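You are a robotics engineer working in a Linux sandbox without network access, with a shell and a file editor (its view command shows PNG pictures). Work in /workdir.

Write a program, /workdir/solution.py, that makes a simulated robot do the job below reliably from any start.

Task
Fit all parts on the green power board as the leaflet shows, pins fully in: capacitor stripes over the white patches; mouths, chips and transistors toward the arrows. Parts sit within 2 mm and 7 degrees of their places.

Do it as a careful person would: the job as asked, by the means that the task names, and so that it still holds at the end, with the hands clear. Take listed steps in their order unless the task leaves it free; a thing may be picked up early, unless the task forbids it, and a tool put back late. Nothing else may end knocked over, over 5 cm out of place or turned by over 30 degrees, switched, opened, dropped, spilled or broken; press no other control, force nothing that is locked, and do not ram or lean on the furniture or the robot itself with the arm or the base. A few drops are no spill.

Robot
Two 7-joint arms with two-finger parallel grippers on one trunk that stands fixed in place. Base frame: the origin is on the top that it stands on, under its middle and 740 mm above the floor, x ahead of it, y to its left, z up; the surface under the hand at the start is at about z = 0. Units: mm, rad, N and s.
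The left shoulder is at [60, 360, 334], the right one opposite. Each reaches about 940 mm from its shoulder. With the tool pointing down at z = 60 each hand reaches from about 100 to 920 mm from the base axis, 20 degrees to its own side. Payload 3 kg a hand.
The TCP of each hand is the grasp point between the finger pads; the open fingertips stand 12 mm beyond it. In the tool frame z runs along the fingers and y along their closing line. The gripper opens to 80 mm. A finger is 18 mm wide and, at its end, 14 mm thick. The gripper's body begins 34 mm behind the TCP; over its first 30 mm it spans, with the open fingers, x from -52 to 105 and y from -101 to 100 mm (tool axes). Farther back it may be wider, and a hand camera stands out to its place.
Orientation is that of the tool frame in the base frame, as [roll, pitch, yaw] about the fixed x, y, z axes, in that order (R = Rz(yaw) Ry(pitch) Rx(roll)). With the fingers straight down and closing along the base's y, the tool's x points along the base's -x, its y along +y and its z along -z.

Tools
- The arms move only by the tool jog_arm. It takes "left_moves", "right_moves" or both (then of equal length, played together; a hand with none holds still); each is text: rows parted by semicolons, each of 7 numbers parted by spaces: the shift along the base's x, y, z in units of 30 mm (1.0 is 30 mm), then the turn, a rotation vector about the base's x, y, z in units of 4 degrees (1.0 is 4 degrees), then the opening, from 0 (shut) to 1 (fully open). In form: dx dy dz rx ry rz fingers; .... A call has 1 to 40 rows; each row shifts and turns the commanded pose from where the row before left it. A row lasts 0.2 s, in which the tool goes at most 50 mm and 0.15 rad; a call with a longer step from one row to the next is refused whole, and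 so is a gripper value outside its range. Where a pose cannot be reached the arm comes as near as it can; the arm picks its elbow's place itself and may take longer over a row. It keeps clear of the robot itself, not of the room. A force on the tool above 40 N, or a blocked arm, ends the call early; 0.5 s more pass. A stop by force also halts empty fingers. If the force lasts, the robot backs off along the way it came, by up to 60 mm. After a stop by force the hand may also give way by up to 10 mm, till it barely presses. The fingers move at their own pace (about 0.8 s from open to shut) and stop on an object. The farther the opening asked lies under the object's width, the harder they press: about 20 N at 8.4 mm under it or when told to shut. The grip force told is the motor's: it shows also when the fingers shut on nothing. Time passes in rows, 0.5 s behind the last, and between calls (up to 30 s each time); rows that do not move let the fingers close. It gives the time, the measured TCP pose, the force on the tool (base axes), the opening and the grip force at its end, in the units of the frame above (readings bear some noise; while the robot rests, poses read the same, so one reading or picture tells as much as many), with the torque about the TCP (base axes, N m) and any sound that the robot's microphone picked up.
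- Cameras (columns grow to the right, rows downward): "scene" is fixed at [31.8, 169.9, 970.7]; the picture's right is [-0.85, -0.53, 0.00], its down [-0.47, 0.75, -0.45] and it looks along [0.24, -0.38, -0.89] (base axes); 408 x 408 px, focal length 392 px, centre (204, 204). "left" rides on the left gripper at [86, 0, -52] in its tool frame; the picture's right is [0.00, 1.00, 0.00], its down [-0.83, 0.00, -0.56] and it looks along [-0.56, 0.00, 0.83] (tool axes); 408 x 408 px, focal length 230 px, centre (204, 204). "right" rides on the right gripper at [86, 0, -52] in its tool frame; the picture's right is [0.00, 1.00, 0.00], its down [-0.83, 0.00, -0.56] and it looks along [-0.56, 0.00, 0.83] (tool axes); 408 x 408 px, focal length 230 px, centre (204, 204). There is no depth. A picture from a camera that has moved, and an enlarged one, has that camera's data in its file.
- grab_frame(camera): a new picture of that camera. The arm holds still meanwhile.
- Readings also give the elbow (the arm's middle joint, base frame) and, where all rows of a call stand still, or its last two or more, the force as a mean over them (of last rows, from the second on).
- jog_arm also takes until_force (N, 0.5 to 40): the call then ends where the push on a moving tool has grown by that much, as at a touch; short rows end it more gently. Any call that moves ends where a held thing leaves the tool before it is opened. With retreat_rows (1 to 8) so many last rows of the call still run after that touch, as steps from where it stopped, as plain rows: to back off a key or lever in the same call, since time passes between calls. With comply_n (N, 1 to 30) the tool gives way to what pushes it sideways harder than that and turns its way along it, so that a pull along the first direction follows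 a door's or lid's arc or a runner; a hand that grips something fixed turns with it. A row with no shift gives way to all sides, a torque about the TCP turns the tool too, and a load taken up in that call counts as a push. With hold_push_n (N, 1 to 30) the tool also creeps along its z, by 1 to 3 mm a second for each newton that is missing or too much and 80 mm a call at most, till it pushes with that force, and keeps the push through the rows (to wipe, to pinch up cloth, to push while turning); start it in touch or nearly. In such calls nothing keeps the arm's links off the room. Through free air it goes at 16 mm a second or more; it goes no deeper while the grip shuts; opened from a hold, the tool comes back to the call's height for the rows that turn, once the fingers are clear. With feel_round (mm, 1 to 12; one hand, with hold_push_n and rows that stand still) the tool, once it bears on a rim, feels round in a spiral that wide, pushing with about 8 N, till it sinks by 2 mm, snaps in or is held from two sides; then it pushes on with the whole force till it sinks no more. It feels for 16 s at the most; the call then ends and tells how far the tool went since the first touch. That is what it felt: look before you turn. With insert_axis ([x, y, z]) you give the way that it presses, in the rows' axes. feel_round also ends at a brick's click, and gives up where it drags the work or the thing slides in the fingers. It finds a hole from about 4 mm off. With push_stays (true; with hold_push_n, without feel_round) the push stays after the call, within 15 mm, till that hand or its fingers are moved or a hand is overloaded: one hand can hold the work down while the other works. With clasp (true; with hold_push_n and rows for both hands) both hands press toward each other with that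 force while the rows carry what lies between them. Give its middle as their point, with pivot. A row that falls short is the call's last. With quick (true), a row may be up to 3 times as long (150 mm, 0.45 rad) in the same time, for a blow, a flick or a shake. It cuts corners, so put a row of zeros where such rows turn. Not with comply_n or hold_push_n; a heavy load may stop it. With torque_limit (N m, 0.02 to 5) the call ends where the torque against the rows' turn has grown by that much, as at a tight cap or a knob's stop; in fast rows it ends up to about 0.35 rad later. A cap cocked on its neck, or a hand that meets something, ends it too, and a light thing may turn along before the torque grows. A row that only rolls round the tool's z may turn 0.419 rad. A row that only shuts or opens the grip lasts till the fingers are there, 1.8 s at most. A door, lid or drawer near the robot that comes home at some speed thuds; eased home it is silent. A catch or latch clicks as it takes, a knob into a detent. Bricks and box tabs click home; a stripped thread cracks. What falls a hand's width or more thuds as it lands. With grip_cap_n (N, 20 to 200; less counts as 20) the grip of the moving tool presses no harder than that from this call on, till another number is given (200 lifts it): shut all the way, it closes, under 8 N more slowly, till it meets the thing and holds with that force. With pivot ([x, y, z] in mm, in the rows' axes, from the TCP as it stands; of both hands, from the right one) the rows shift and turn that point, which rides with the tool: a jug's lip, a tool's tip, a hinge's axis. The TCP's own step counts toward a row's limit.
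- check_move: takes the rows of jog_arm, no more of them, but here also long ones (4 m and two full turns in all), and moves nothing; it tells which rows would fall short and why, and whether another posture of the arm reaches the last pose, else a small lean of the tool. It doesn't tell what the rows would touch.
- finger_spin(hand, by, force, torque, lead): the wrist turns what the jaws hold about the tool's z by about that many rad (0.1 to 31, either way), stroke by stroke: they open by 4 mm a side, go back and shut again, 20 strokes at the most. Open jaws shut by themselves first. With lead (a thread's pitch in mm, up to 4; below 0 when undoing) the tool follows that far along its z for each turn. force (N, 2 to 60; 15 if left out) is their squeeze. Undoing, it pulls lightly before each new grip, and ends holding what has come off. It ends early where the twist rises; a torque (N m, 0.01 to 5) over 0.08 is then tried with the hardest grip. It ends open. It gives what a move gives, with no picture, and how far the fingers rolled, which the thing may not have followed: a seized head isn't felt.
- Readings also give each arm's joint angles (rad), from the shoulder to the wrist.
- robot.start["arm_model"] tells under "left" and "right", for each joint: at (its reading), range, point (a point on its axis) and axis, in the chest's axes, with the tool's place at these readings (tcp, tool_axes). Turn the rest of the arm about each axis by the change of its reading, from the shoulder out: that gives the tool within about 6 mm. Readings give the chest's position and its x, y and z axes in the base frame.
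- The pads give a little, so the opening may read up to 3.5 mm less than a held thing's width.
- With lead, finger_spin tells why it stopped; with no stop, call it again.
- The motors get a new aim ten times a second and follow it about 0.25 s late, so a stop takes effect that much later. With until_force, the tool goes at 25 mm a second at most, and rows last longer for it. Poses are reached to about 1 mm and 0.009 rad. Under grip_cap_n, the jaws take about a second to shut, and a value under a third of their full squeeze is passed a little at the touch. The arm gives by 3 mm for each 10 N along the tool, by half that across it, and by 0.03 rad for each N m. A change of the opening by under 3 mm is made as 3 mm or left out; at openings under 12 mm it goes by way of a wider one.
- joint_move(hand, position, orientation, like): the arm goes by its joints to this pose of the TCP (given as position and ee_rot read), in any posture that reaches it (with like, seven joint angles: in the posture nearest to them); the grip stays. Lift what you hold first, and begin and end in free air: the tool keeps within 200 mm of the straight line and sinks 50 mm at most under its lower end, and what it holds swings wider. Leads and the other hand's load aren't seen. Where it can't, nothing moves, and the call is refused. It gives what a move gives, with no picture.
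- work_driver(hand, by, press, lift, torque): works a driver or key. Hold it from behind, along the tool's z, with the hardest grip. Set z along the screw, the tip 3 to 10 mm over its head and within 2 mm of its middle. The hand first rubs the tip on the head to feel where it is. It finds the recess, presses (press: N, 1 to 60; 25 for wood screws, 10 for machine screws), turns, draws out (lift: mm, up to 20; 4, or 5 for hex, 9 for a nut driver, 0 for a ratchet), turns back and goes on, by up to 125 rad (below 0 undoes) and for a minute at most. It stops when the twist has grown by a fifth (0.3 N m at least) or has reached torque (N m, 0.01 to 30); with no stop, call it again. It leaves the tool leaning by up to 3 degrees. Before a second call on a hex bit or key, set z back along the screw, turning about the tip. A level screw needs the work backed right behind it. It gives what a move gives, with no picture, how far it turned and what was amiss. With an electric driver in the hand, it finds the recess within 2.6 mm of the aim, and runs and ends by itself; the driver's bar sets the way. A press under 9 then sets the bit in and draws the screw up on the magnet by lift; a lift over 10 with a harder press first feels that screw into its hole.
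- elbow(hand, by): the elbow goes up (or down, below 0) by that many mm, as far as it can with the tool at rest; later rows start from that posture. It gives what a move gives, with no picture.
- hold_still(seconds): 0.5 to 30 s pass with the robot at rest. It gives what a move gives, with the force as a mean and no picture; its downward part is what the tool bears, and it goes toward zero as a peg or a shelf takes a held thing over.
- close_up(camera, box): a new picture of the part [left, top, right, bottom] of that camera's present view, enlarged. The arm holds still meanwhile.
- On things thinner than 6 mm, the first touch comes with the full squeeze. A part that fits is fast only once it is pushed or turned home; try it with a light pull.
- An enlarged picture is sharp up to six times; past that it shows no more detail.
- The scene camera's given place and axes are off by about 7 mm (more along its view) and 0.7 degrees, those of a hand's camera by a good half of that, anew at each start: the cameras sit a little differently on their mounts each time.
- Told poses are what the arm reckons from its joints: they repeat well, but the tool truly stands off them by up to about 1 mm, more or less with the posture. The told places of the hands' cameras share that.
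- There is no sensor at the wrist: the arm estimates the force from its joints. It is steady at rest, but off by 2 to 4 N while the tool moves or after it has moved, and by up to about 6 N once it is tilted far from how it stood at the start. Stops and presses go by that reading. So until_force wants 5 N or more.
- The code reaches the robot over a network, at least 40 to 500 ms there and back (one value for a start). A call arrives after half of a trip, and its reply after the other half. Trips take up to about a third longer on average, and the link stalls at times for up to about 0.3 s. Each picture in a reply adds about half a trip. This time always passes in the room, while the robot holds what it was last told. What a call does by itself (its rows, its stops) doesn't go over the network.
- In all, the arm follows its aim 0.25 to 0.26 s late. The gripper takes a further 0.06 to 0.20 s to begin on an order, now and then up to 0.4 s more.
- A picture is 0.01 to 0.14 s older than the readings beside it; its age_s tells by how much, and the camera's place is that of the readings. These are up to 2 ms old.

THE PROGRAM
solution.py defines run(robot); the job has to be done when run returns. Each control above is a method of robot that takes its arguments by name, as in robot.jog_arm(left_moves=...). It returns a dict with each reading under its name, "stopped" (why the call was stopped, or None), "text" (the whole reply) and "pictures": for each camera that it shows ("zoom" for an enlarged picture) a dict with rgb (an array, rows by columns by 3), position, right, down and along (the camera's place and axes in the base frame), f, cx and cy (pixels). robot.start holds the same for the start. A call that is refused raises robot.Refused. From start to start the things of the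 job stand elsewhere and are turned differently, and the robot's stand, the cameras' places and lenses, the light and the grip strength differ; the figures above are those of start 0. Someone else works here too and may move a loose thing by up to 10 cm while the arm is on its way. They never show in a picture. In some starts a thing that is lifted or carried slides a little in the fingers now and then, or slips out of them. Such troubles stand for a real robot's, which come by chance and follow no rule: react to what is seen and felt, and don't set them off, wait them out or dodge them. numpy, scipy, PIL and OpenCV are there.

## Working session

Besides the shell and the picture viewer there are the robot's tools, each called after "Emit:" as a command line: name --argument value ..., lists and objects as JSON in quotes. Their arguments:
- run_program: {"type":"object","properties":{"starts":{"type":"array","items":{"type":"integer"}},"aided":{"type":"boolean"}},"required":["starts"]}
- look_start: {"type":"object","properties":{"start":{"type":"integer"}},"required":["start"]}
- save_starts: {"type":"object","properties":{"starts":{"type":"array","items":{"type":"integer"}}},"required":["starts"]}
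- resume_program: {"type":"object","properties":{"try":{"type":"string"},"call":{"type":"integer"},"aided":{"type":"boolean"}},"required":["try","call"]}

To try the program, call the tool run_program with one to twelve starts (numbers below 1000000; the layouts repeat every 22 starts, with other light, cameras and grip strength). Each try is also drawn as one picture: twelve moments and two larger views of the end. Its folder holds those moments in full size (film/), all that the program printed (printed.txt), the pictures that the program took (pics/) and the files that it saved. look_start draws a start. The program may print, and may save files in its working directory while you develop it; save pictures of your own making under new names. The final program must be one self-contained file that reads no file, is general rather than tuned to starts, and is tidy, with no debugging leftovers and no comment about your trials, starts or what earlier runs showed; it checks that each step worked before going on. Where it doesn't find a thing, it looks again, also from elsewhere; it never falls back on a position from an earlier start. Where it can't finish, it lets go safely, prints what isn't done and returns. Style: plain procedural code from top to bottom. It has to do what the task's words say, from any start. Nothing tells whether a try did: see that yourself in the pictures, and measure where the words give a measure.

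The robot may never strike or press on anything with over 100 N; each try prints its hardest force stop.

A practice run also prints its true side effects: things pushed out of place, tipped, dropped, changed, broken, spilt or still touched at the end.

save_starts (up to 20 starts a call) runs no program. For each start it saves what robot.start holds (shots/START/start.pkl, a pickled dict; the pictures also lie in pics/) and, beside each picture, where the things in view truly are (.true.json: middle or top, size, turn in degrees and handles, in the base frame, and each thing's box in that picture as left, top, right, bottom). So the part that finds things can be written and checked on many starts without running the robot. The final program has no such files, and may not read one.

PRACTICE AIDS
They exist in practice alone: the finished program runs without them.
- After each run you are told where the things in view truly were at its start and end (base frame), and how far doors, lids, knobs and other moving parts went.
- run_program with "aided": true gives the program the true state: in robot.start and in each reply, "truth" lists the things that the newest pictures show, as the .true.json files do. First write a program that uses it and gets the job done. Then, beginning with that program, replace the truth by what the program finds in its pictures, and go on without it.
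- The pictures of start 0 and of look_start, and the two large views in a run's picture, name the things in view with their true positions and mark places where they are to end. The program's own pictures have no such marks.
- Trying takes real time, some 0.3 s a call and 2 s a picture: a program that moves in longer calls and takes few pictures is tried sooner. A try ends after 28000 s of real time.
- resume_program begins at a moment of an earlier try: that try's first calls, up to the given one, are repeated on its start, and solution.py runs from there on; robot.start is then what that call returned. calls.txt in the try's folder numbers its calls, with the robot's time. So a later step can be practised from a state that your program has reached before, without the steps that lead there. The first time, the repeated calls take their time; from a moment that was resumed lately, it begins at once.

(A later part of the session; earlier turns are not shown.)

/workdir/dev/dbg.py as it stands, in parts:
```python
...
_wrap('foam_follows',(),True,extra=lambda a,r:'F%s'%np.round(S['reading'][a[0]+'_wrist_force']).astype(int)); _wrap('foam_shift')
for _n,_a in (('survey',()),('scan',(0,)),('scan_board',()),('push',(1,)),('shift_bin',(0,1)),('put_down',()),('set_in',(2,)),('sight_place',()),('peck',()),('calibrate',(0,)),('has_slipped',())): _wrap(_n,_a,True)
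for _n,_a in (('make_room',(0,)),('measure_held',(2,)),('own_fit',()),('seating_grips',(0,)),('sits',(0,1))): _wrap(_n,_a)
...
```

Emit:
run_program --starts '[44,45,53,55,56,58,61,62,63,54,48,52]' --aided true

```text
start 44: the program ran to its end; ended at 2643 s after 1435 calls; force stops 0; side effects: none; picture: runs/031_start44/film.png
truly, at the start (base frame, mm): yellow film capacitor middle [496.0, -360.0, 6.0], turned 97.0 degrees; yellow film capacitor middle [88.0, -196.0, 6.0], turned 30.0 degrees; blue relay middle [503.0, 39.0, 7.0], turned -52.0 degrees; green terminal middle [164.0, 80.0, 7.0], turned 70.0 degrees; orange terminal middle [222.0, -332.0, 7.0], turned 40.0 degrees; drum inductor middle [540.0, -577.0, 9.0], turned 44.0 degrees; drum inductor middle [184.0, -426.0, 9.0], turned -37.0 degrees; small capacitor middle [214.0, -791.0, 8.0], turned -111.0 degrees; small capacitor middle [417.0, -277.0, 8.0], turned -106.0 degrees; small capacitor middle [414.0, 62.0, 8.0], turned -179.0 degrees; ring choke middle [222.0, -182.0, 17.0], turned -169.0 degrees; large transformer middle [189.0, -752.0, 18.0], turned -99.0 degrees; red control card middle [119.0, -459.0, 4.0], turned 122.0 degrees; large capacitor middle [520.0, -97.0, 12.0], turned 110.0 degrees; large capacitor middle [188.0, -670.0, 13.0], turned 22.0 degrees; heat sink middle [464.0, -213.0, 7.0], turned 134.0 degrees
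truly, at the end (base frame, mm): fuse holder middle [371.0, -278.0, 28.0], turned -90.0 degrees; yellow film capacitor middle [371.0, -428.0, 30.0], turned -90.0 degrees; yellow film capacitor middle [370.0, -326.0, 30.0], turned 90.0 degrees; blue relay middle [320.0, -240.0, 30.0], turned -91.0 degrees; green terminal middle [366.0, -230.0, 30.0], turned 179.0 degrees; orange terminal middle [272.0, -452.0, 30.0], turned 0.0 degrees; drum inductor middle [272.0, -386.0, 31.0], turned 90.0 degrees; drum inductor middle [272.0, -418.0, 31.0], turned 91.0 degrees; small capacitor middle [273.0, -332.0, 32.0], turned -92.0 degrees; small capacitor middle [272.0, -307.0, 32.0], turned -87.0 degrees; small capacitor middle [272.0, -282.0, 32.0], turned -91.0 degrees; small capacitor middle [273.0, -357.0, 32.0], turned -90.0 degrees; ring choke middle [371.0, -377.0, 34.0], turned 90.0 degrees; large transformer middle [320.0, -402.0, 35.0], turned -90.0 degrees; red control card middle [272.0, -240.0, 36.0], turned -89.0 degrees; large capacitor middle [320.0, -322.0, 38.0], turned -90.0 degrees
Not fitted: part 19 of the leaflet, a heat sink.
missing [18] cpu 639

start 45: the program ran to its end; ended at 2781 s after 1497 calls; force stops 0; side effects: pb small3 is still touched; picture: runs/031_start45/film.png
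truly, at the start (base frame, mm): fuse holder middle [462.0, -142.0, 6.0], turned -82.0 degrees; yellow film capacitor middle [176.0, -71.0, 6.0], turned 144.0 degrees; yellow film capacitor middle [149.0, 61.0, 6.0], turned 151.0 degrees; blue relay middle [158.0, 225.0, 13.0], turned -58.0 degrees; green terminal middle [392.0, 117.0, 7.0], turned -167.0 degrees; orange terminal middle [435.0, -67.0, 7.0], turned 48.0 degrees; drum inductor middle [307.0, -516.0, 9.0], turned -115.0 degrees; drum inductor middle [382.0, -443.0, 9.0], turned 110.0 degrees; small capacitor middle [532.0, -347.0, 8.0], turned 125.0 degrees; small capacitor middle [561.0, 256.0, 8.0], turned 87.0 degrees; small capacitor middle [492.0, 80.0, 8.0], turned 5.0 degrees; small capacitor middle [640.0, 230.0, 8.0], turned 134.0 degrees; ring choke middle [546.0, 203.0, 17.0], turned 143.0 degrees; large transformer middle [268.0, -442.0, 19.0], turned -134.0 degrees; red control card middle [474.0, -5.0, 4.0], turned 137.0 degrees; large capacitor middle [187.0, 154.0, 12.0], turned 88.0 degrees
truly, at the end (base frame, mm): fuse holder middle [370.0, 22.0, 28.0], turned -90.0 degrees; yellow film capacitor middle [370.0, -26.0, 30.0], turned 90.0 degrees; blue relay middle [320.0, 61.0, 30.0], turned -89.0 degrees; green terminal middle [366.0, 70.0, 30.0], turned 180.0 degrees; orange terminal middle [272.0, -152.0, 30.0], turned 0.0 degrees; drum inductor middle [272.0, -86.0, 31.0], turned -90.0 degrees; small capacitor middle [272.0, -7.0, 32.0], turned -89.0 degrees; small capacitor middle [272.0, -32.0, 32.0], turned -90.0 degrees; small capacitor middle [272.0, 18.0, 32.0], turned -90.0 degrees; small capacitor middle [312.0, 13.0, 89.0], turned -91.0 degrees; ring choke middle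 [562.0, 222.0, 8.0], turned 138.0 degrees; red control card middle [474.0, -5.0, 4.0], turned 137.0 degrees; large capacitor middle [187.0, 154.0, 12.0], turned 88.0 degrees; large capacitor middle [512.0, -142.0, 13.0], turned -31.0 degrees; heat sink middle [341.0, 370.0, 7.0], turned 163.0 degrees; pink parts carrier middle [345.0, 238.0, 4.0], turned -92.0 degrees
cap
missing [11, 12, 13, 14, 15, 16, 17, 18] cpu 593

start 53: the program ran to its end; ended at 2785 s after 1393 calls; force stops 0; side effects: pb bulk0 is still touched; picture: runs/031_start53/film.png
truly, at the start (base frame, mm): fuse holder middle [314.0, -105.0, 6.0], turned -134.0 degrees; yellow film capacitor middle [440.0, 198.0, 6.0], turned 143.0 degrees; yellow film capacitor middle [506.0, 125.0, 6.0], turned 118.0 degrees; green terminal middle [124.0, 230.0, 7.0], turned -148.0 degrees; orange terminal middle [621.0, -174.0, 7.0], turned -115.0 degrees; drum inductor middle [462.0, -16.0, 9.0], turned -43.0 degrees; drum inductor middle [483.0, 154.0, 9.0], turned -92.0 degrees; small capacitor middle [339.0, -390.0, 8.0], turned 14.0 degrees; small capacitor middle [187.0, 219.0, 8.0], turned -81.0 degrees; small capacitor middle [210.0, 338.0, 8.0], turned -89.0 degrees; small capacitor middle [509.0, 496.0, 8.0], turned 141.0 degrees; ring choke middle [450.0, 84.0, 17.0], turned 5.0 degrees; large transformer middle [101.0, -77.0, 18.0], turned -120.0 degrees; red control card middle [549.0, -216.0, 4.0], turned -78.0 degrees; large capacitor middle [549.0, 321.0, 13.0], turned 125.0 degrees; large capacitor middle [535.0, 23.0, 13.0], turned -60.0 degrees
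truly, at the end (base frame, mm): fuse holder middle [370.0, 122.0, 28.0], turned 91.0 degrees; yellow film capacitor middle [370.0, 74.0, 30.0], turned 90.0 degrees; yellow film capacitor middle [370.0, -28.0, 30.0], turned 90.0 degrees; blue relay middle [320.0, 161.0, 30.0], turned -90.0 degrees; green terminal middle [366.0, 170.0, 30.0], turned 180.0 degrees; drum inductor middle [272.0, -17.0, 31.0], turned -89.0 degrees; drum inductor middle [272.0, 14.0, 31.0], turned 92.0 degrees; small capacitor middle [272.0, 119.0, 32.0], turned -89.0 degrees; small capacitor middle [272.0, 68.0, 32.0], turned -89.0 degrees; small capacitor middle [272.0, 94.0, 32.0], turned -89.0 degrees; small capacitor middle [516.0, 514.0, 8.0], turned 161.0 degrees; ring choke middle [370.0, 23.0, 34.0], turned -90.0 degrees; large transformer middle [320.0, -2.0, 35.0], turned -90.0 degrees; red control card middle [272.0, 160.0, 36.0], turned -90.0 degrees; large capacitor middle [541.0, 320.0, 62.0], turned 125.0 degrees; large capacitor middle [320.0, 117.0, 38.0], turned -90.0 degrees
cap
missing [11, 16, 17, 18] cpu 674

start 55: the program ran to its end; ended at 2691 s after 1486 calls; force stops 0; side effects: none; picture: runs/031_start55/film.png
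truly, at the start (base frame, mm): fuse holder middle [513.0, -512.0, 6.0], turned 73.0 degrees; yellow film capacitor middle [165.0, 134.0, 6.0], turned -86.0 degrees; yellow film capacitor middle [147.0, -250.0, 6.0], turned -40.0 degrees; blue relay middle [499.0, -124.0, 13.0], turned -145.0 degrees; green terminal middle [93.0, 108.0, 7.0], turned 54.0 degrees; orange terminal middle [196.0, -351.0, 7.0], turned -100.0 degrees; drum inductor middle [223.0, -374.0, 9.0], turned 50.0 degrees; drum inductor middle [445.0, -373.0, 9.0], turned 110.0 degrees; small capacitor middle [422.0, -643.0, 8.0], turned 0.0 degrees; small capacitor middle [464.0, -181.0, 8.0], turned 114.0 degrees; small capacitor middle [413.0, -115.0, 8.0], turned -122.0 degrees; small capacitor middle [199.0, -112.0, 8.0], turned 66.0 degrees; ring choke middle [176.0, -182.0, 17.0], turned -43.0 degrees; red control card middle [582.0, -463.0, 4.0], turned 94.0 degrees; large capacitor middle [137.0, -127.0, 13.0], turned 175.0 degrees; large capacitor middle [474.0, -382.0, 13.0], turned 166.0 degrees
truly, at the end (base frame, mm): fuse holder middle [370.0, -178.0, 28.0], turned -90.0 degrees; yellow film capacitor middle [370.0, -226.0, 30.0], turned 90.0 degrees; yellow film capacitor middle [370.0, -328.0, 30.0], turned 89.0 degrees; blue relay middle [320.0, -140.0, 30.0], turned -88.0 degrees; green terminal middle [366.0, -130.0, 30.0], turned -180.0 degrees; orange terminal middle [272.0, -352.0, 30.0], turned 0.0 degrees; drum inductor middle [272.0, -318.0, 31.0], turned -87.0 degrees; drum inductor middle [272.0, -286.0, 31.0], turned 92.0 degrees; small capacitor middle [272.0, -232.0, 32.0], turned -88.0 degrees; small capacitor middle [272.0, -182.0, 32.0], turned -89.0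 degrees; small capacitor middle [272.0, -207.0, 32.0], turned -93.0 degrees; small capacitor middle [272.0, -257.0, 32.0], turned -90.0 degrees; ring choke middle [438.0, -100.0, 13.0], turned -2.0 degrees; large transformer middle [320.0, -302.0, 35.0], turned -90.0 degrees; red control card middle [272.0, -139.0, 36.0], turned -89.0 degrees; large capacitor middle [137.0, -127.0, 13.0], turned 175.0 degrees
cap
missing [14, 15, 16, 17, 18] cpu 578

start 56: the program ran to its end; ended at 2870 s after 1316 calls; force stops 0; side effects: none; picture: runs/031_start56/film.png
truly, at the start (base frame, mm): fuse holder middle [399.0, -208.0, 6.0], turned -172.0 degrees; yellow film capacitor middle [450.0, 17.0, 6.0], turned 100.0 degrees; drum inductor middle [513.0, -292.0, 9.0], turned -164.0 degrees; small capacitor middle [457.0, -131.0, 8.0], turned -14.0 degrees; ring choke middle [504.0, 52.0, 17.0], turned 34.0 degrees; large transformer middle [187.0, -205.0, 18.0], turned -96.0 degrees; red control card middle [215.0, 31.0, 4.0], turned -157.0 degrees; large capacitor middle [570.0, 262.0, 13.0], turned 55.0 degrees; large capacitor middle [507.0, -179.0, 13.0], turned 58.0 degrees; heat sink middle [456.0, -41.0, 7.0], turned 146.0 degrees; heat sink middle [504.0, -103.0, 7.0], turned 2.0 degrees; leaflet middle [656.0, -24.0, 133.0], turned -90.0 degrees; parts bin middle [650.0, 370.0, 63.0], turned -88.0 degrees; pink parts carrier middle [355.0, -323.0, 4.0], turned -90.0 degrees; parts bin middle [650.0, -460.0, 63.0], turned -92.0 degrees
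truly, at the end (base frame, mm): fuse holder middle [370.0, 22.0, 28.0], turned -90.0 degrees; yellow film capacitor middle [370.0, -128.0, 30.0], turned -91.0 degrees; yellow film capacitor middle [370.0, -26.0, 30.0], turned -90.0 degrees; blue relay middle [320.0, 60.0, 30.0], turned -89.0 degrees; green terminal middle [366.0, 70.0, 30.0], turned -180.0 degrees; orange terminal middle [272.0, -152.0, 30.0], turned 0.0 degrees; drum inductor middle [272.0, -86.0, 31.0], turned -90.0 degrees; drum inductor middle [272.0, -118.0, 31.0], turned 92.0 degrees; small capacitor middle [272.0, -32.0, 32.0], turned -90.0 degrees; small capacitor middle [272.0, 18.0, 32.0], turned -88.0 degrees; small capacitor middle [272.0, -57.0, 32.0], turned -90.0 degrees; small capacitor middle [272.0, -7.0, 32.0], turned -89.0 degrees; ring choke middle [370.0, -77.0, 34.0], turned 90.0 degrees; large transformer middle [320.0, -102.0, 35.0], turned -90.0 degrees; large capacitor middle [320.0, -22.0, 38.0], turned -91.0 degrees; large capacitor middle [320.0, 16.0, 38.0], turned -91.0 degrees
cap
missing [17, 18] cpu 582

start 58: the program ran to its end; ended at 2655 s after 1345 calls; force stops 1, the hardest at 40 N; side effects: none; picture: runs/031_start58/film.png
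truly, at the start (base frame, mm): yellow film capacitor middle [120.0, -154.0, 6.0], turned 25.0 degrees; yellow film capacitor middle [515.0, -243.0, 6.0], turned 46.0 degrees; blue relay middle [165.0, -101.0, 13.0], turned -91.0 degrees; green terminal middle [457.0, -105.0, 7.0], turned 177.0 degrees; orange terminal middle [346.0, -407.0, 7.0], turned 89.0 degrees; drum inductor middle [318.0, -426.0, 17.0], turned 180.0 degrees; drum inductor middle [430.0, -386.0, 9.0], turned -40.0 degrees; small capacitor middle [430.0, -258.0, 8.0], turned -150.0 degrees; small capacitor middle [470.0, -59.0, 8.0], turned 178.0 degrees; small capacitor middle [151.0, -182.0, 8.0], turned 5.0 degrees; small capacitor middle [436.0, -164.0, 8.0], turned -128.0 degrees; ring choke middle [473.0, -180.0, 17.0], turned -144.0 degrees; large transformer middle [451.0, -636.0, 21.0], turned 30.0 degrees; large capacitor middle [73.0, -112.0, 13.0], turned -60.0 degrees; large capacitor middle [516.0, -584.0, 12.0], turned 83.0 degrees; heat sink middle [503.0, 15.0, 11.0], turned 30.0 degrees
truly, at the end (base frame, mm): fuse holder middle [370.0, -178.0, 28.0], turned -90.0 degrees; yellow film capacitor middle [370.0, -226.0, 30.0], turned 90.0 degrees; yellow film capacitor middle [370.0, -328.0, 30.0], turned 89.0 degrees; blue relay middle [320.0, -140.0, 30.0], turned -90.0 degrees; green terminal middle [366.0, -129.0, 30.0], turned 179.0 degrees; orange terminal middle [273.0, -352.0, 30.0], turned 0.0 degrees; drum inductor middle [272.0, -285.0, 31.0], turned -86.0 degrees; drum inductor middle [272.0, -318.0, 31.0], turned -92.0 degrees; small capacitor middle [272.0, -182.0, 32.0], turned -90.0 degrees; small capacitor middle [272.0, -257.0, 32.0], turned -90.0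 degrees; small capacitor middle [272.0, -232.0, 32.0], turned -87.0 degrees; small capacitor middle [272.0, -207.0, 32.0], turned -89.0 degrees; ring choke middle [370.0, -277.0, 34.0], turned 90.0 degrees; large transformer middle [321.0, -302.0, 35.0], turned -90.0 degrees; red control card middle [272.0, -140.0, 36.0], turned -90.0 degrees; large capacitor middle [321.0, -184.0, 38.0], turned -90.0 degrees
missing [] cpu 443

start 61: the program ran to its end; ended at 2334 s after 1351 calls; force stops 0; side effects: none; picture: runs/031_start61/film.png
truly, at the start (base frame, mm): fuse holder middle [457.0, -86.0, 6.0], turned 6.0 degrees; yellow film capacitor middle [469.0, 199.0, 6.0], turned 117.0 degrees; yellow film capacitor middle [556.0, 345.0, 6.0], turned 57.0 degrees; blue relay middle [611.0, 325.0, 13.0], turned 79.0 degrees; green terminal middle [466.0, 127.0, 7.0], turned 71.0 degrees; orange terminal middle [505.0, -12.0, 7.0], turned -129.0 degrees; drum inductor middle [444.0, 14.0, 9.0], turned -140.0 degrees; drum inductor middle [379.0, -380.0, 9.0], turned -69.0 degrees; small capacitor middle [194.0, -47.0, 8.0], turned 74.0 degrees; small capacitor middle [529.0, 212.0, 8.0], turned -158.0 degrees; small capacitor middle [468.0, -58.0, 8.0], turned -29.0 degrees; small capacitor middle [262.0, 207.0, 15.0], turned -59.0 degrees; ring choke middle [122.0, 219.0, 17.0], turned 148.0 degrees; large transformer middle [106.0, -48.0, 18.0], turned -127.0 degrees; red control card middle [555.0, -189.0, 4.0], turned -77.0 degrees; large capacitor middle [376.0, 218.0, 13.0], turned 75.0 degrees
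truly, at the end (base frame, mm): fuse holder middle [370.0, 122.0, 28.0], turned -90.0 degrees; yellow film capacitor middle [370.0, 74.0, 30.0], turned 90.0 degrees; yellow film capacitor middle [370.0, -28.0, 30.0], turned -90.0 degrees; blue relay middle [320.0, 160.0, 30.0], turned -90.0 degrees; green terminal middle [366.0, 170.0, 30.0], turned 180.0 degrees; orange terminal middle [272.0, -52.0, 30.0], turned 0.0 degrees; drum inductor middle [272.0, -17.0, 31.0], turned -87.0 degrees; drum inductor middle [272.0, 14.0, 31.0], turned -88.0 degrees; small capacitor middle [272.0, 69.0, 32.0], turned -90.0 degrees; small capacitor middle [272.0, 118.0, 32.0], turned -88.0 degrees; small capacitor middle [272.0, 94.0, 32.0], turned -89.0 degrees; small capacitor middle [272.0, 43.0, 32.0], turned -89.0 degrees; ring choke middle [370.0, 23.0, 34.0], turned -90.0 degrees; large transformer middle [320.0, -2.0, 35.0], turned -90.0 degrees; red control card middle [272.0, 161.0, 36.0], turned -90.0 degrees; large capacitor middle [320.0, 79.0, 38.0], turned -91.0 degrees
missing [] cpu 390

start 62: the program ran to its end; ended at 2040 s after 1229 calls; force stops 0; side effects: pb coil0 is still touched; pb sink1 is still touched; picture: runs/031_start62/film.png
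truly, at the start (base frame, mm): yellow film capacitor middle [575.0, 251.0, 6.0], turned 119.0 degrees; yellow film capacitor middle [485.0, 149.0, 6.0], turned 38.0 degrees; blue relay middle [431.0, 23.0, 13.0], turned -162.0 degrees; green terminal middle [493.0, 39.0, 7.0], turned -110.0 degrees; orange terminal middle [280.0, -206.0, 7.0], turned -9.0 degrees; drum inductor middle [514.0, -258.0, 9.0], turned 63.0 degrees; small capacitor middle [487.0, -172.0, 8.0], turned 124.0 degrees; small capacitor middle [485.0, 116.0, 8.0], turned 147.0 degrees; small capacitor middle [197.0, 42.0, 8.0], turned -96.0 degrees; small capacitor middle [503.0, 190.0, 8.0], turned -161.0 degrees; ring choke middle [225.0, 144.0, 20.0], turned 29.0 degrees; large transformer middle [446.0, -159.0, 18.0], turned -79.0 degrees; red control card middle [238.0, -196.0, 20.0], turned 68.0 degrees; large capacitor middle [360.0, 125.0, 12.0], turned -179.0 degrees; large capacitor middle [409.0, -67.0, 19.0], turned -33.0 degrees; heat sink middle [508.0, -87.0, 7.0], turned 118.0 degrees
truly, at the end (base frame, mm): yellow film capacitor middle [370.0, -128.0, 30.0], turned 90.0 degrees; yellow film capacitor middle [370.0, -26.0, 30.0], turned 90.0 degrees; blue relay middle [320.0, 60.0, 30.0], turned -90.0 degrees; green terminal middle [438.0, -1.0, 7.0], turned -66.0 degrees; drum inductor middle [411.0, 198.0, 151.0], turned 0.0 degrees; small capacitor middle [485.0, 116.0, 8.0], turned 147.0 degrees; small capacitor middle [197.0, 42.0, 8.0], turned -96.0 degrees; small capacitor middle [503.0, 190.0, 8.0], turned -161.0 degrees; ring choke middle [225.0, 144.0, 20.0], turned 29.0 degrees; large capacitor middle [360.0, 125.0, 12.0], turned -179.0 degrees; large capacitor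 middle [409.0, -67.0, 19.0], turned -33.0 degrees; heat sink middle [508.0, -88.0, 7.0], turned 119.0 degrees; heat sink middle [398.0, 305.0, 208.0], turned 33.0 degrees; pink parts carrier middle [321.0, 248.0, 4.0], turned -89.0 degrees; charger board middle [419.0, 413.0, 9.0], turned -89.0 degrees; charger board middle [280.0, 415.0, 9.0], turned -89.0 degrees
cap
missing [4, 5, 6, 7, 8, 9, 10, 11, 12, 13, 14, 15, 16, 17, 18] cpu 522

start 63: the program ran to its end; ended at 2673 s after 1258 calls; force stops 0; side effects: pb card0 is still touched; picture: runs/031_start63/film.png
truly, at the start (base frame, mm): fuse holder middle [482.0, -225.0, 6.0], turned 26.0 degrees; yellow film capacitor middle [381.0, -51.0, 6.0], turned 111.0 degrees; yellow film capacitor middle [460.0, -159.0, 6.0], turned -108.0 degrees; blue relay middle [549.0, 0.0, 13.0], turned 106.0 degrees; green terminal middle [77.0, 171.0, 7.0], turned 67.0 degrees; drum inductor middle [466.0, -251.0, 9.0], turned 11.0 degrees; small capacitor middle [480.0, -334.0, 8.0], turned 27.0 degrees; small capacitor middle [381.0, -216.0, 8.0], turned -82.0 degrees; small capacitor middle [487.0, 13.0, 8.0], turned -59.0 degrees; small capacitor middle [231.0, 232.0, 8.0], turned 132.0 degrees; ring choke middle [117.0, -107.0, 17.0], turned -172.0 degrees; large transformer middle [41.0, -194.0, 18.0], turned 129.0 degrees; red control card middle [140.0, -216.0, 4.0], turned 19.0 degrees; large capacitor middle [162.0, -69.0, 13.0], turned 53.0 degrees; large capacitor middle [396.0, -598.0, 13.0], turned 126.0 degrees; heat sink middle [110.0, 86.0, 7.0], turned 123.0 degrees
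truly, at the end (base frame, mm): fuse holder middle [320.0, -128.0, 28.0], turned 90.0 degrees; yellow film capacitor middle [320.0, -278.0, 30.0], turned -89.0 degrees; yellow film capacitor middle [320.0, -176.0, 30.0], turned -90.0 degrees; blue relay middle [271.0, -90.0, 30.0], turned -90.0 degrees; orange terminal middle [223.0, -302.0, 30.0], turned 0.0 degrees; drum inductor middle [222.0, -236.0, 31.0], turned 91.0 degrees; drum inductor middle [222.0, -268.0, 31.0], turned -87.0 degrees; small capacitor middle [222.0, -157.0, 32.0], turned -89.0 degrees; small capacitor middle [223.0, -132.0, 32.0], turned -90.0 degrees; small capacitor middle [222.0, -207.0, 32.0], turned -91.0 degrees; small capacitor middle [222.0, -182.0, 32.0], turned -91.0 degrees; ring choke middle [117.0, -107.0, 17.0], turned -172.0 degrees; large transformer middle [41.0, -194.0, 18.0], turned 129.0 degrees; large capacitor middle [162.0, -69.0, 13.0], turned 53.0 degrees; large capacitor middle [396.0, -598.0, 13.0], turned 126.0 degrees; heat sink middle [110.0, 86.0, 7.0], turned 123.0 degrees
cap
missing [12, 13, 14, 15, 16, 17, 18] cpu 640

start 54: the program ran to its end; ended at 2707 s after 1965 calls; force stops 0; side effects: pb small0 is still touched; picture: runs/031_start54/film.png
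truly, at the start (base frame, mm): fuse holder middle [412.0, -339.0, 9.0], turned 44.0 degrees; yellow film capacitor middle [156.0, -225.0, 6.0], turned -3.0 degrees; yellow film capacitor middle [436.0, -190.0, 6.0], turned -162.0 degrees; blue relay middle [381.0, -60.0, 16.0], turned -152.0 degrees; green terminal middle [122.0, -105.0, 7.0], turned 134.0 degrees; orange terminal middle [396.0, -502.0, 16.0], turned -85.0 degrees; drum inductor middle [295.0, -394.0, 12.0], turned -168.0 degrees; drum inductor middle [518.0, -502.0, 9.0], turned -42.0 degrees; small capacitor middle [453.0, -270.0, 8.0], turned 12.0 degrees; small capacitor middle [521.0, 47.0, 8.0], turned -162.0 degrees; small capacitor middle [509.0, -270.0, 8.0], turned -47.0 degrees; small capacitor middle [501.0, 14.0, 8.0], turned -87.0 degrees; ring choke middle [527.0, -135.0, 17.0], turned 163.0 degrees; large transformer middle [182.0, -409.0, 18.0], turned 90.0 degrees; large capacitor middle [176.0, -188.0, 13.0], turned 41.0 degrees; large capacitor middle [187.0, -235.0, 13.0], turned -37.0 degrees
truly, at the end (base frame, mm): fuse holder middle [370.0, -177.0, 28.0], turned 91.0 degrees; yellow film capacitor middle [370.0, -226.0, 30.0], turned -88.0 degrees; yellow film capacitor middle [370.0, -328.0, 30.0], turned 89.0 degrees; blue relay middle [320.0, -140.0, 30.0], turned -89.0 degrees; green terminal middle [366.0, -129.0, 30.0], turned -180.0 degrees; orange terminal middle [272.0, -352.0, 30.0], turned 1.0 degrees; drum inductor middle [272.0, -285.0, 31.0], turned 92.0 degrees; drum inductor middle [272.0, -318.0, 31.0], turned -94.0 degrees; small capacitor middle [411.0, -2.0, 161.0], turned 10.0 degrees; small capacitor middle [521.0, 47.0, 8.0], turned -162.0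 degrees; small capacitor middle [509.0, -270.0, 8.0], turned -47.0 degrees; small capacitor middle [501.0, 14.0, 8.0], turned -87.0 degrees; ring choke middle [481.0, -100.0, 17.0], turned 164.0 degrees; large transformer middle [182.0, -409.0, 18.0], turned 90.0 degrees; red control card middle [80.0, -498.0, 4.0], turned 78.0 degrees; large capacitor middle [185.0, -181.0, 13.0], turned 33.0 degrees
cap
missing [8, 9, 10, 11, 12, 13, 14, 15, 16, 17, 18] cpu 293

start 48: the program ran to its end; ended at 2675 s after 1479 calls; force stops 1, the hardest at 40 N; side effects: ch board1 was pushed out of place; pb sink1 is still touched; picture: runs/031_start48/film.png
truly, at the start (base frame, mm): fuse holder middle [265.0, -494.0, 15.0], turned 112.0 degrees; yellow film capacitor middle [168.0, -129.0, 6.0], turned -38.0 degrees; yellow film capacitor middle [496.0, 246.0, 6.0], turned 34.0 degrees; blue relay middle [446.0, 174.0, 17.0], turned -113.0 degrees; green terminal middle [330.0, 271.0, 7.0], turned -14.0 degrees; orange terminal middle [312.0, -306.0, 7.0], turned 179.0 degrees; drum inductor middle [445.0, -184.0, 9.0], turned -166.0 degrees; drum inductor middle [605.0, -396.0, 9.0], turned -1.0 degrees; small capacitor middle [480.0, -559.0, 8.0], turned 14.0 degrees; small capacitor middle [136.0, 227.0, 8.0], turned -82.0 degrees; small capacitor middle [145.0, 82.0, 8.0], turned 7.0 degrees; ring choke middle [139.0, 149.0, 17.0], turned 88.0 degrees; large transformer middle [489.0, -283.0, 18.0], turned 152.0 degrees; red control card middle [320.0, -531.0, 10.0], turned -76.0 degrees; large capacitor middle [267.0, 11.0, 20.0], turned 73.0 degrees; large capacitor middle [503.0, -220.0, 13.0], turned -77.0 degrees
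truly, at the end (base frame, mm): fuse holder middle [370.0, -78.0, 28.0], turned 90.0 degrees; yellow film capacitor middle [370.0, -228.0, 30.0], turned -91.0 degrees; yellow film capacitor middle [370.0, -125.0, 30.0], turned 90.0 degrees; blue relay middle [320.0, -40.0, 30.0], turned -90.0 degrees; green terminal middle [366.0, -30.0, 30.0], turned 180.0 degrees; orange terminal middle [273.0, -252.0, 30.0], turned 0.0 degrees; drum inductor middle [272.0, -218.0, 31.0], turned 91.0 degrees; drum inductor middle [272.0, -186.0, 31.0], turned 92.0 degrees; small capacitor middle [272.0, -157.0, 32.0], turned -91.0 degrees; small capacitor middle [272.0, -106.0, 32.0], turned -90.0 degrees; small capacitor middle [272.0, -132.0, 32.0], turned -89.0 degrees; small capacitor middle [273.0, -82.0, 32.0], turned -88.0 degrees; ring choke middle [370.0, -177.0, 34.0], turned -90.0 degrees; large transformer middle [320.0, -202.0, 35.0], turned -90.0 degrees; red control card middle [444.0, -274.0, 4.0], turned 155.0 degrees; large capacitor middle [320.0, -122.0, 38.0], turned -89.0 degrees
cap
missing [12, 17, 18] cpu 630

start 52: the program ran to its end; ended at 2732 s after 1406 calls; force stops 1, the hardest at 40 N; side effects: none; picture: runs/031_start52/film.png
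truly, at the start (base frame, mm): fuse holder middle [442.0, -253.0, 6.0], turned 52.0 degrees; yellow film capacitor middle [210.0, -116.0, 6.0], turned -7.0 degrees; yellow film capacitor middle [447.0, -155.0, 6.0], turned 168.0 degrees; blue relay middle [354.0, 165.0, 13.0], turned -166.0 degrees; green terminal middle [176.0, 189.0, 7.0], turned 135.0 degrees; orange terminal middle [170.0, -265.0, 7.0], turned -74.0 degrees; drum inductor middle [592.0, -514.0, 9.0], turned -76.0 degrees; drum inductor middle [490.0, -229.0, 9.0], turned -133.0 degrees; small capacitor middle [486.0, -310.0, 8.0], turned -107.0 degrees; small capacitor middle [502.0, 91.0, 8.0], turned 170.0 degrees; small capacitor middle [83.0, -78.0, 8.0], turned -99.0 degrees; small capacitor middle [570.0, 16.0, 8.0], turned -148.0 degrees; ring choke middle [160.0, 19.0, 17.0], turned 121.0 degrees; large transformer middle [519.0, -372.0, 18.0], turned 75.0 degrees; red control card middle [262.0, -677.0, 4.0], turned -66.0 degrees; large capacitor middle [226.0, -278.0, 20.0], turned -10.0 degrees
truly, at the end (base frame, mm): fuse holder middle [371.0, -178.0, 28.0], turned -90.0 degrees; yellow film capacitor middle [370.0, -328.0, 30.0], turned 90.0 degrees; yellow film capacitor middle [370.0, -226.0, 30.0], turned -89.0 degrees; blue relay middle [320.0, -140.0, 30.0], turned -89.0 degrees; green terminal middle [366.0, -130.0, 30.0], turned 180.0 degrees; orange terminal middle [272.0, -352.0, 30.0], turned 0.0 degrees; drum inductor middle [272.0, -286.0, 31.0], turned 88.0 degrees; drum inductor middle [272.0, -318.0, 31.0], turned 91.0 degrees; small capacitor middle [272.0, -232.0, 32.0], turned -87.0 degrees; small capacitor middle [272.0, -207.0, 32.0], turned -90.0 degrees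; small capacitor middle [273.0, -257.0, 32.0], turned -90.0 degrees; small capacitor middle [273.0, -182.0, 32.0], turned -90.0 degrees; ring choke middle [370.0, -277.0, 34.0], turned -90.0 degrees; large transformer middle [321.0, -302.0, 35.0], turned -90.0 degrees; red control card middle [272.0, -140.0, 36.0], turned -89.0 degrees; large capacitor middle [439.0, -99.0, 16.0], turned -171.0 degrees
cap
missing [16, 17, 18] cpu 603
```

```bash
cd /workdir; for s in 44 45 53 55 56 58 61 62 63 54 48 52; do echo "## $s: $(grep -h -E "RESULT|EXC" runs/031_start$s/log.txt | sed -E 's/^ *[0-9]+ +[0-9]+ +RESULT //; s/True/T/; s/False/F/; s/examine/ex/; s/put_down/pd/; s/inspect/in/; s/travel/tr/; s/survey/sv/' | tr '\n' '|' | sed 's/ |/|/g')"; done
```

```text
## 44: 0 T 219s ex5 make_room1 pd3|1 T 84s|2 T 101s|3 T 131s ex2 pd1|4 T 104s ex2 pd1|5 T 65s|6 T 146s ex2 pd1|7 T 128s ex2 pd1|8 T 123s ex2 pd1|9 T 122s ex2 pd1|10 T 94s|11 T 132s ex2 pd1 tr1|12 T 240s ex6 push4 pd1|13 T 62s|14 T 92s|15 T 103s|16 T 182s ex6 make_room1 pd1|17 T 81s|18 F 110s ex16 make_room13|18 F 78s ex14 make_room14|18 F 78s ex14 make_room14|
## 45: 0 T 84s|1 T 67s|2 T 412s ex6 make_room1 pd4 in2 peck2|3 T 71s|4 T 639s ex9 pd3 in10 LOST2 STOP2 tr37|5 T 218s ex3 pd1 in3 LOST1 STOP1 tr1|6 T 124s ex2 pd1 tr2|7 T 127s ex2 pd1|8 T 280s ex4 pd2 in2 LOST1 STOP1|9 T 195s ex6 push1 pd1|10 T 382s ex7 shift_bin1 pd2 in3 LOST2 STOP3 tr6|
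## 53: 0 T 130s ex2 pd1|1 T 71s|2 T 281s ex5 push1 pd2 in2 LOST1 STOP1|3 T 241s ex6 pd2 in2 LOST1 STOP1 tr1|4 T 250s ex5 push1 pd1 LOST2|5 T 193s ex3 pd1 in2 LOST1 STOP1|6 T 94s|7 T 95s|8 T 108s|9 T 119s ex2 pd1|10 T 138s ex3 pd1|11 F 371s ex17 push4 make_room8|12 T 213s ex4 pd2|13 T 212s ex3 pd1 in2 sv1 LOST1 STOP1 tr1|14 T 75s|15 T 84s|
## 55: 0 T 119s|1 T 139s ex2 in2 LOST1 STOP1 tr1|2 T 66s|3 T 68s|4 T 247s ex5 make_room1 pd2 in2|5 T 72s|6 T 94s|7 T 112s ex2 tr1|8 T 529s ex5 pd2 in5 peck2 LOST2 STOP2 tr1|9 T 76s|10 T 81s|11 T 75s|12 T 221s ex5 push1 shift_bin1 pd1|13 T 245s ex2 in2 sv2 LOST1 STOP1 tr1|
## 56: 0 T 107s|1 T 225s ex4 pd3|2 T 79s|3 T 119s ex2 pd1|4 T 84s|5 T 120s ex2 pd1|6 T 167s ex3 make_room1 pd1|7 T 257s ex4 push2 pd1|8 T 126s ex2 pd1|9 T 149s in2 tr5|10 T 262s ex2 pd1 in4 tr22|11 T 126s ex2 pd1|12 T 189s ex3 push2|13 T 72s|14 T 78s|15 T 134s ex2|16 T 474s ex14 push1 shift_bin1 make_room3 pd1 in2 tr5|
## 58: 0 T 103s|1 T 101s|2 T 184s ex6 make_room1 pd2|3 T 84s|4 T 188s ex3 pd2|5 T 94s|6 T 160s in2 STOP1 tr6|7 T 185s ex2 pry1 pd1 STOP1 tr1|8 T 90s|9 T 92s|10 T 119s ex2 pd1|11 T 125s ex2 pd1|12 T 171s ex3 push1 pd1|13 T 135s ex2 pry1 pd1|14 T 86s|15 T 187s ex6 make_room1|16 T 192s ex4 push1 pd1|17 T 131s ex2 pd1|18 T 111s|
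## 61: 0 T 144s ex3 shift_bin1|1 T 73s|2 T 123s ex2 pd1|3 T 103s ex2 pd1|4 T 74s|5 T 75s|6 T 117s ex2 pd1|7 T 117s ex2|8 T 124s ex2 pd1|9 T 78s|10 T 152s ex3 pd2|11 T 131s ex2 pd1|12 T 117s ex2 pd1|13 T 71s ex2|14 T 131s in2 peck2|15 T 92s|16 T 124s ex2 pd1|17 T 83s|18 T 149s ex4 pd1|13 T 110s|
## 62: 0 T 173s ex5 make_room1 pd2|1 T 93s ex2 pd1|2 T 144s ex4 shift_bin1 pd1|3 T 139s ex2 pd1|4 F 257s ex25 make_room11 pd1|5 F 371s ex31 make_room14|
## 63: 0 T 103s|1 T 106s ex2 pd1|2 T 830s ex4 pd3 in14 tr75|3 T 193s ex5 pd2 tr1|4 T 173s ex4 push3|5 T 92s tr1|6 T 173s ex2 pd1 in2 tr4|7 T 148s ex2 pd1|8 T 121s ex2 pd1|9 T 105s|10 T 223s ex3 pd2 in2|11 T 188s ex2 pd1 in2 STOP1 tr5|
## 54: 0 T 152s ex2 pry1 pd1|1 T 220s ex3 push1 pd1|2 T 66s|3 T 196s ex5 make_room1 pd2|4 T 125s ex2 pry1 pd1|5 T 1242s ex3 pd2 in9 peck9|6 T 338s ex5 pd2 in3 peck2 tr5|7 T 200s ex2 pd1|
## 48: 0 T 139s ex2 pry1 pd1 STOP1|1 T 104s ex2 pd1|2 T 81s ex2 make_room1|3 T 125s ex3 pry1 pd1|4 T 77s|5 T 64s|6 T 87s|7 T 142s ex2 pd1|8 T 96s|9 T 178s ex3 pd2 in3 tr14|10 T 61s|11 T 111s ex2 pd1|12 F 441s ex21 make_room11 pd2 sv4|13 T 66s|14 T 73s|15 T 110s ex2|16 T 252s ex11 push1 make_room1 pd1|
## 52: 0 T 104s|1 T 85s|2 T 153s ex4 make_room1 pd2|3 T 173s ex3 pd2|4 T 122s ex2 pd1|5 T 78s|6 T 92s|7 T 183s ex2 pd1 in2 tr6|8 T 150s ex3 pd2|9 T 115s ex2 pd1|10 T 88s|11 T 116s ex2 pd1|12 T 85s|13 T 77s|14 T 77s|15 T 327s ex4 pry1 pd3 in3|
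```

```bash
cd /workdir; python3 dev/l.py 44:18:0:16 45:4:0:50 63:2:0:40 56:10:0:24
```

```text
## 44:18:0:16 233
1285 ===== 18 heat sink | 1289 EX <573 -514 39 t94 s28 c0.98 e0.31 p00> None T:d295 dz1 t0 p251 | 1293 EX <179 -349 7 t90 s464 c1.00 e0.69 p0.92> T:d143 dz-31 t0 p252 | 1293 G None | 1295 EX <179 -349 7 t90 s463 c1.00 e0.69 p0.90> T:d143 dz-31 t0 p253 | 1295 G None | 1297 EX <176 -368 6 t90 s31 c0.71 e0.13 p00> None p254 | 1297 make_room (179 -349 7) None p254 | 1299 EX <179 -349 7 t90 s464 c1.00 e0.69 p0.91> T:d143 dz-31 t0 p255 | 1299 G None | 1299 make_room (179 -349 7) None | 1301 EX <179 -349 7 t90 s462 c1.00 e0.69 p0.89> T:d143 dz-31 t0 p256 | 1301 G None | 1301 make_room (179 -349 7) None | 1303 EX <179 -349 7 t90 s462 c1.00 e0.69 p0.88> T:d143 dz-31 t0 p257 | 1303 G None
## 45:4:0:50 141
451 ===== 4 orange terminal | 453 EX <433 -65 7 t87 s138 c0.73 e0.49 p0.89> T:d2 dz-0 t90 p79 | 453 G {r HO w16+10 c1.7 z0 sl90 cl90} | 456 LA <433 -66 7 t89 s341 c0.83 e0.62 p0.91> T:d2 dz-0 t90 p80 | 456 G {r HO w16+10 c1.7 z0 sl90 cl90} | 459 TH T g60/15.2 N41 | 467 MH [81 82] {r HO w16+10 c1.7 z-1 sl91 cl90} | 470 TH T g14.8/14.8 N41 | 472 hand_over {l seat w16 c0.7 z25 sl0 cl-90} g14.8/23.9 N41 p81 | 478 STOP jog_arm inspect  in row 5 (left hand): LOST;  [410. 217. 158.] [409. 158. 185.] | 480 inspect None g0/60 N32 p83 | 492 EX <424 116 7 t90 s147 c0.99 e0.68 p0.92> T:d2 dz-0 t90 p88 | 492 G {l moveR w19+7 c3.9 z10 sl89 cl-102} | 498 LA <425 116 7 t92 s302 c0.92 e0.57 p0.90> T:d1 dz-0 t90 p89 | 498 G {l moveR w19+7 c3.9 z9 sl92 cl-102} | 502 TH T g15.6/60 N41 | 508 PD | 510 EX <439 -59 7 t90 s156 c0.99 e0.85 p0.93> T:d2 dz-0 t90 p90 | 510 G {r HO w16+10 c1.7 z0 sl90 cl-90} | 516 LA <440 -60 7 t93 s324 c0.95 e0.77 p0.91> T:d1 dz-0 t90 p91 | 516 G {r HO w16+10 c1.7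 z0 sl90 cl-90} | 519 TH T g25.8/15.2 N41 | 526 MH [92 93] {r HO w16+10 c1.7 z-0 sl89 cl-90} | 529 TH T g14.8/15.2 N41 | 531 hand_over {l seat w16 c0.7 z25 sl0 cl-90} g14.8/24.3 N41 p92 | 539 MH [94 95 96] {l seat w16 c0.7 z24 sl2 cl-91} | 540 travel left (274 -229 102) F | 540 travel left (273 -203 102) F | 540 travel left (273 -178 102) F | 540 travel left (272 -152 102) F | 540 travel left (272 -152 90) F | 540 set_in 4 F | 540 travel left (406 216 158) F | 540 travel left (409 216 158) F | 540 travel left (410 216 158) F | 540 travel left (410 216 159) F | 540 inspect None g14.8/60 N41 | 540 travel left (440 -60 74) F | 540 travel left (440 -120 74) F | 540 travel left (440 -180 74) F | 540 travel left (500 -60 74) F | 540 travel left (500 120 74) F | 543 PD | 546 EX <359 141 15 t90 s131 c0.93 e0.43 p0.70> T:d2 dz-0 t90 p97 cpu8 | 546 G {r HO w16+10 c1.7 z0 sl90 cl-90} | 552 LA <359 140 15 t93 s294 c0.94 e0.54 p0.77> T:d2 dz-0 t90 p98 | 552 G {r HO w16+10 c1.8 z0 sl90 cl-90} | 556 TH T g25.8/14.8 N41 | 563 MH [99 100] {r HO w16+10 c1.8 z-0 sl89 cl-90} | 566 TH T g14.8/14.8 N42
## 63:2:0:40 143
152 ===== 2 film capacitor | 154 EX <382 -50 5 t90 s226 c0.99 e0.84 p0.96> T:d2 dz-1 t90 p40 | 154 G {r HO w26+10 c1.7 z-2 sl90 cl90} | 160 LA <382 -50 6 t92 s448 c0.95 e0.71 p0.95> T:d1 dz-0 t90 p41 | 160 G {r HO w26+10 c1.5 z-4 sl100 cl90} | 163 TH T g16.2/25.1 N38 | 171 MH [42 43] {r HO w26+10 c1.5 z-5 sl100 cl90} | 174 TH T g10.2/25.1 N38 | 176 hand_over {l seat w11 c0 z15 sl0 cl-0} g10.2/34.0 N38 p42 | 186 MH [44 45 46] {l seat w11 c0 z14 sl1 cl1} | 187 travel left (320 -352 93) F | 187 travel left (320 -327 93) F | 187 travel left (320 -303 93) F | 187 travel left (320 -278 93) F | 187 travel left (320 -278 81) F | 187 set_in 2 F cpu16 | 187 travel left (355 -407 160) F |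 196 MH [47 48 49] {l seat w11 c0 z14 sl1 cl0} | 197 travel left (319 -352 93) F | 197 travel left (319 -328 93) F | 197 travel left (320 -303 93) F | 197 travel left (320 -278 93) F | 197 travel left (320 -278 81) F | 197 set_in 2 F cpu14 | 197 travel left (355 -407 160) F | 206 MH [50 51 52] {l seat w11 c0 z15 sl1 cl1} | 207 travel left (321 -352 93) F | 207 travel left (321 -327 93) F | 207 travel left (321 -303 93) F | 207 travel left (320 -278 93) F | 207 travel left (320 -278 81) F | 207 set_in 2 F cpu14 | 207 travel left (355 -407 160) F | 216 MH [53 54 55] {l seat w11 c0 z15 sl1 cl1} | 217 travel left (320 -352 93) F | 217 travel left (320 -327 93) F | 217 travel left (320 -303 93) F | 217 travel left (320 -278 93) F | 217 travel left (320 -278 81) F | 217 set_in 2 F cpu15
## 56:10:0:24 53
736 ===== 10 small capacitor | 738 EX <459 -131 8 t90 s158 c0.90 e0.46 p0.94> T:d2 dz-0 t90 p149 | 738 G {r HO w16+10 c1.5 z0 sl90 cl180} | 743 LA <459 -131 8 t89 s289 c0.81 e0.44 p0.90> T:d2 dz-0 t90 p150 | 743 G {r HO w16+10 c1.5 z0 sl90 cl180} | 746 TH T g21.1/14.8 N28 | 754 MH [151 152] {r HO w16+10 c1.5 z-1 sl92 cl-172} | 757 TH T g15.2/14.8 N28 | 759 hand_over {l seat w16 c0.2 z22 sl0 cl30} g15.2/23.8 N28 p151 | 767 MH [153 154 155] {l seat w16 c0.2 z23 sl0 cl30} | 768 travel left (316 -102 101) F | 768 travel left (301 -79 101) F | 768 travel left (286 -55 101) F | 768 travel left (272 -32 101) F | 768 travel left (272 -32 89) F | 768 set_in 10 F cpu16 | 768 travel left (406 215 157) F | 768 travel left (410 215 158) F | 771 REFUSED joint_move left [270. -54. 311.] it found no way there; nothing moved | 783 MH [156 157 158] {l seat w16 c0.2 z23 sl1 cl31} | 784 travel left (317 -102 101) F | 784 travel left (302 -79 101) F | 784 travel left (287 -56 101) F | 784 travel left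 (272 -32 101) F
```

```bash
cd /workdir; cat src/p2_arm.py src/p0_head.py
```

```text
# ---------------------------------------------------------------- the arms

def read_arm_model():
    start = S["robot"].start
    chest = shift(*start["chest position"])
    chest[:3, :3] = np.array(start["chest axes"]).T
    S["arms"] = {}
    for hand in HANDS:
        m = start["arm_model"][hand]
        tool = shift(*m["tcp"])
        tool[:3, :3] = Rotation.from_matrix(np.array(m["tool_axes"]).T).as_matrix()
        S["arms"][hand] = dict(at=np.array(m["at"]), range=np.array(m["range"]), tool=chest @ tool,
                               point=carry(chest, m["point"]), axis=unit(np.array(m["axis"]) @ chest[:3, :3].T))


def forward(hand, q):
    """Tool pose at these joint angles, and a point and the axis of each joint."""
    m = S["arms"][hand]
    R, p = np.eye(3), np.zeros(3)
    points, axes = np.empty((7, 3)), np.empty((7, 3))
    for i, step in enumerate(Rotation.from_rotvec(m["axis"] * (q - m["at"])[:, None]).as_matrix()):
        points[i], axes[i] = R @ m["point"][i] + p, R @ m["axis"][i]
        R = R @ step
        p = points[i] - R @ m["point"][i]
    T = shift(*p)
    T[:3, :3] = R
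    return T @ m["tool"], points, axes


def posture(hand, T, near=None):
    """Joint angles for a tool pose, with the elbow up and some way from the joints' ends, or None."""
    m = S["arms"][hand]
    low, high = m["range"][:, 0] + JOINT_MARGIN, m["range"][:, 1] - JOINT_MARGIN
    wrist = T[:3, 3] - 207 * T[:3, 2] - m["point"][0]
    if not 150 < np.linalg.norm(wrist) < 800:
        return None
    if near is None:
        q, n = np.array([np.arctan2(wrist[1], wrist[0]) * m["axis"][0, 2], 0.2, 0, 2.0, 0, 1.0, 0]), 6
        q[6] = difference(forward(hand, q)[0], T)[3:] @ forward(hand, q)[2][6]
    else:
        q, n = np.array(near, float), 7
        low, high = np.minimum(low, q - 0.01), np.maximum(high, q + 0.01)
    for _ in range(40):
        now, points, axes = forward(hand, q)
        error = difference(now, T) / [300, 300, 300, 1, 1, 1]
        if np.abs(error).max() < 0.001:
            q[6] = (q[6] - low[6]) % (2 * np.pi) + low[6]
            return q if q[6] < high[6] + 0.001 else None
        J = np.r_[np.cross(axes, now[:3, 3] - points).T / 300, axes.T]
        J[:, :n] *= ((q > low) & (q < high) | (J.T @ error * (low + high - 2 * q) > 0))[:n]
        back = J.T @ np.linalg.inv(J @ J.T + 0.001 * np.eye(6))
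        step = back @ error + (np.eye(7) - back @ J)[:, 2] * -q[2] * min(0.5, 5 * np.abs(error).max())
        q += step / max(1, 2 * np.abs(step).max())
        q[:n] = np.clip(q, low, high)[:n]
    return None


def command(name, **arguments):
    """Calls the robot, keeps its reading, and notes where a part has left the fingers."""
    before = {hand: tool(hand)[:3, 3] for hand in HANDS}
    reply = getattr(S["robot"], name)(**arguments)
    if "left_position" in reply:
        S["reading"] = reply
        for hand in HANDS:
            if S["held"][hand] and gap(hand) < 0.6:
                S["held"][hand], S["lost at"] = None, [tool(hand)[:3, 3], before[hand]]
    return reply


def tool(hand):
    T = shift(*S["reading"][hand + "_position"])
    T[:3, :3] = Rotation.from_euler("xyz", S["reading"][hand + "_ee_rot"]).as_matrix()
    return T


def joints(hand):
    return np.array(S["reading"][hand + "_joint angles"])


def gap(hand):
    return S["reading"][hand + "_finger_gap"]


def row(move, opening):
    """A row of jog_arm for a shift and rotation vector."""
    return " ".join("%.5f" % x for x in (*move[:3] / 30, *np.degrees(move[3:]) / 4, min(opening / 80, 1)))


def rows_through(hand, poses, step):
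    """Rows of jog_arm that lead from the commanded pose through these poses."""
    rows, last = [], S["aim"][hand]
    for T in poses:
        d = difference(last, T)
        n = int(np.ceil(max(np.linalg.norm(d[:3]) / step, np.linalg.norm(d[3:]) / 0.14, 1e-6)))
        rows += [row(d / n, S["opening"][hand])] * n
        last = T
    return rows


def follow(hand, poses, step=42.0, **options):
    """Moves through the poses; tells whether the hand got to the last without a stop."""
    rows = rows_through(hand, poses, step)
    for i in range(0, len(rows), 40):
        reply = command("jog_arm", **{hand + "_moves": ";".join(rows[i:i + 40])}, **options)
        if reply["stopped"]:
            S["aim"][hand] = tool(hand)
            return False
    S["aim"][hand] = poses[-1]
    distance, turned = apart(tool(hand), poses[-1])
    if distance > 5 or turned > 2:
        S["aim"][hand] = tool(hand)
        return False
    return True
"""Fits the 19 parts of the power board, in the order of the leaflet.

Each part is found by fitting its 3-D model to pictures of the hand cameras. A part that lies on its
side is taken by its foot and handed to the other hand, which holds it from the top. The held part
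is measured with both cameras, set into its holes by touch, and looked at again.

Units are mm and degrees; poses are 4 x 4 matrices. A part's frame has its origin in the middle of
its underside, z up, and its front (stripe, mouths, chips, transistor) toward -y. The board's frame
has x along the rows of holes and y toward the leaflet.
"""
import itertools

import cv2
import numpy as np
from scipy import ndimage
from scipy.optimize import least_squares
from scipy.spatial import ConvexHull
from scipy.spatial.transform import Rotation

HANDS = ("left", "right")
OTHER = {"left": "right", "right": "left"}
S = {}  # the state of this run: the robot, its last reading, and all that has been seen so far


# ---------------------------------------------------------------- poses

def shift(x, y, z):
    T = np.eye(4)
    T[:3, 3] = x, y, z
    return T


def twist(vector, offset=(0, 0, 0)):
    """The pose with this rotation vector (rad) and this offset."""
    T = shift(*offset)
    T[:3, :3] = cv2.Rodrigues(np.asarray(vector, float))[0]
    return T


def turn(axis, degrees):
    return twist(np.eye(3)["xyz".index(axis)] * np.radians(degrees))


def inverse(T):
    out = np.eye(4)
    out[:3, :3] = T[:3, :3].T
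    out[:3, 3] = -T[:3, :3].T @ T[:3, 3]
    return out


def carry(T, points):
    return np.asarray(points, float) @ T[:3, :3].T + T[:3, 3]


def placed(T, point):
    """The pose with the orientation of T and its origin at the point."""
    out = T.copy()
    out[:3, 3] = point
    return out


def unit(v):
    return v / np.maximum(np.linalg.norm(v, axis=-1, keepdims=True), 1e-9)


def difference(A, B):
    """Shift and rotation vector (rad), in base axes, that lead from pose A to pose B."""
    return np.r_[B[:3, 3] - A[:3, 3], Rotation.from_matrix(B[:3, :3] @ A[:3, :3].T).as_rotvec()]


def apart(A, B):
    """Distance and angle between two poses."""
    d = difference(A, B)
    return np.linalg.norm(d[:3]), np.degrees(np.linalg.norm(d[3:]))


def angle(a, b):
    return np.degrees(np.arccos(np.clip(np.dot(a, b), -1, 1)))


DOWN = turn("y", 180)
```

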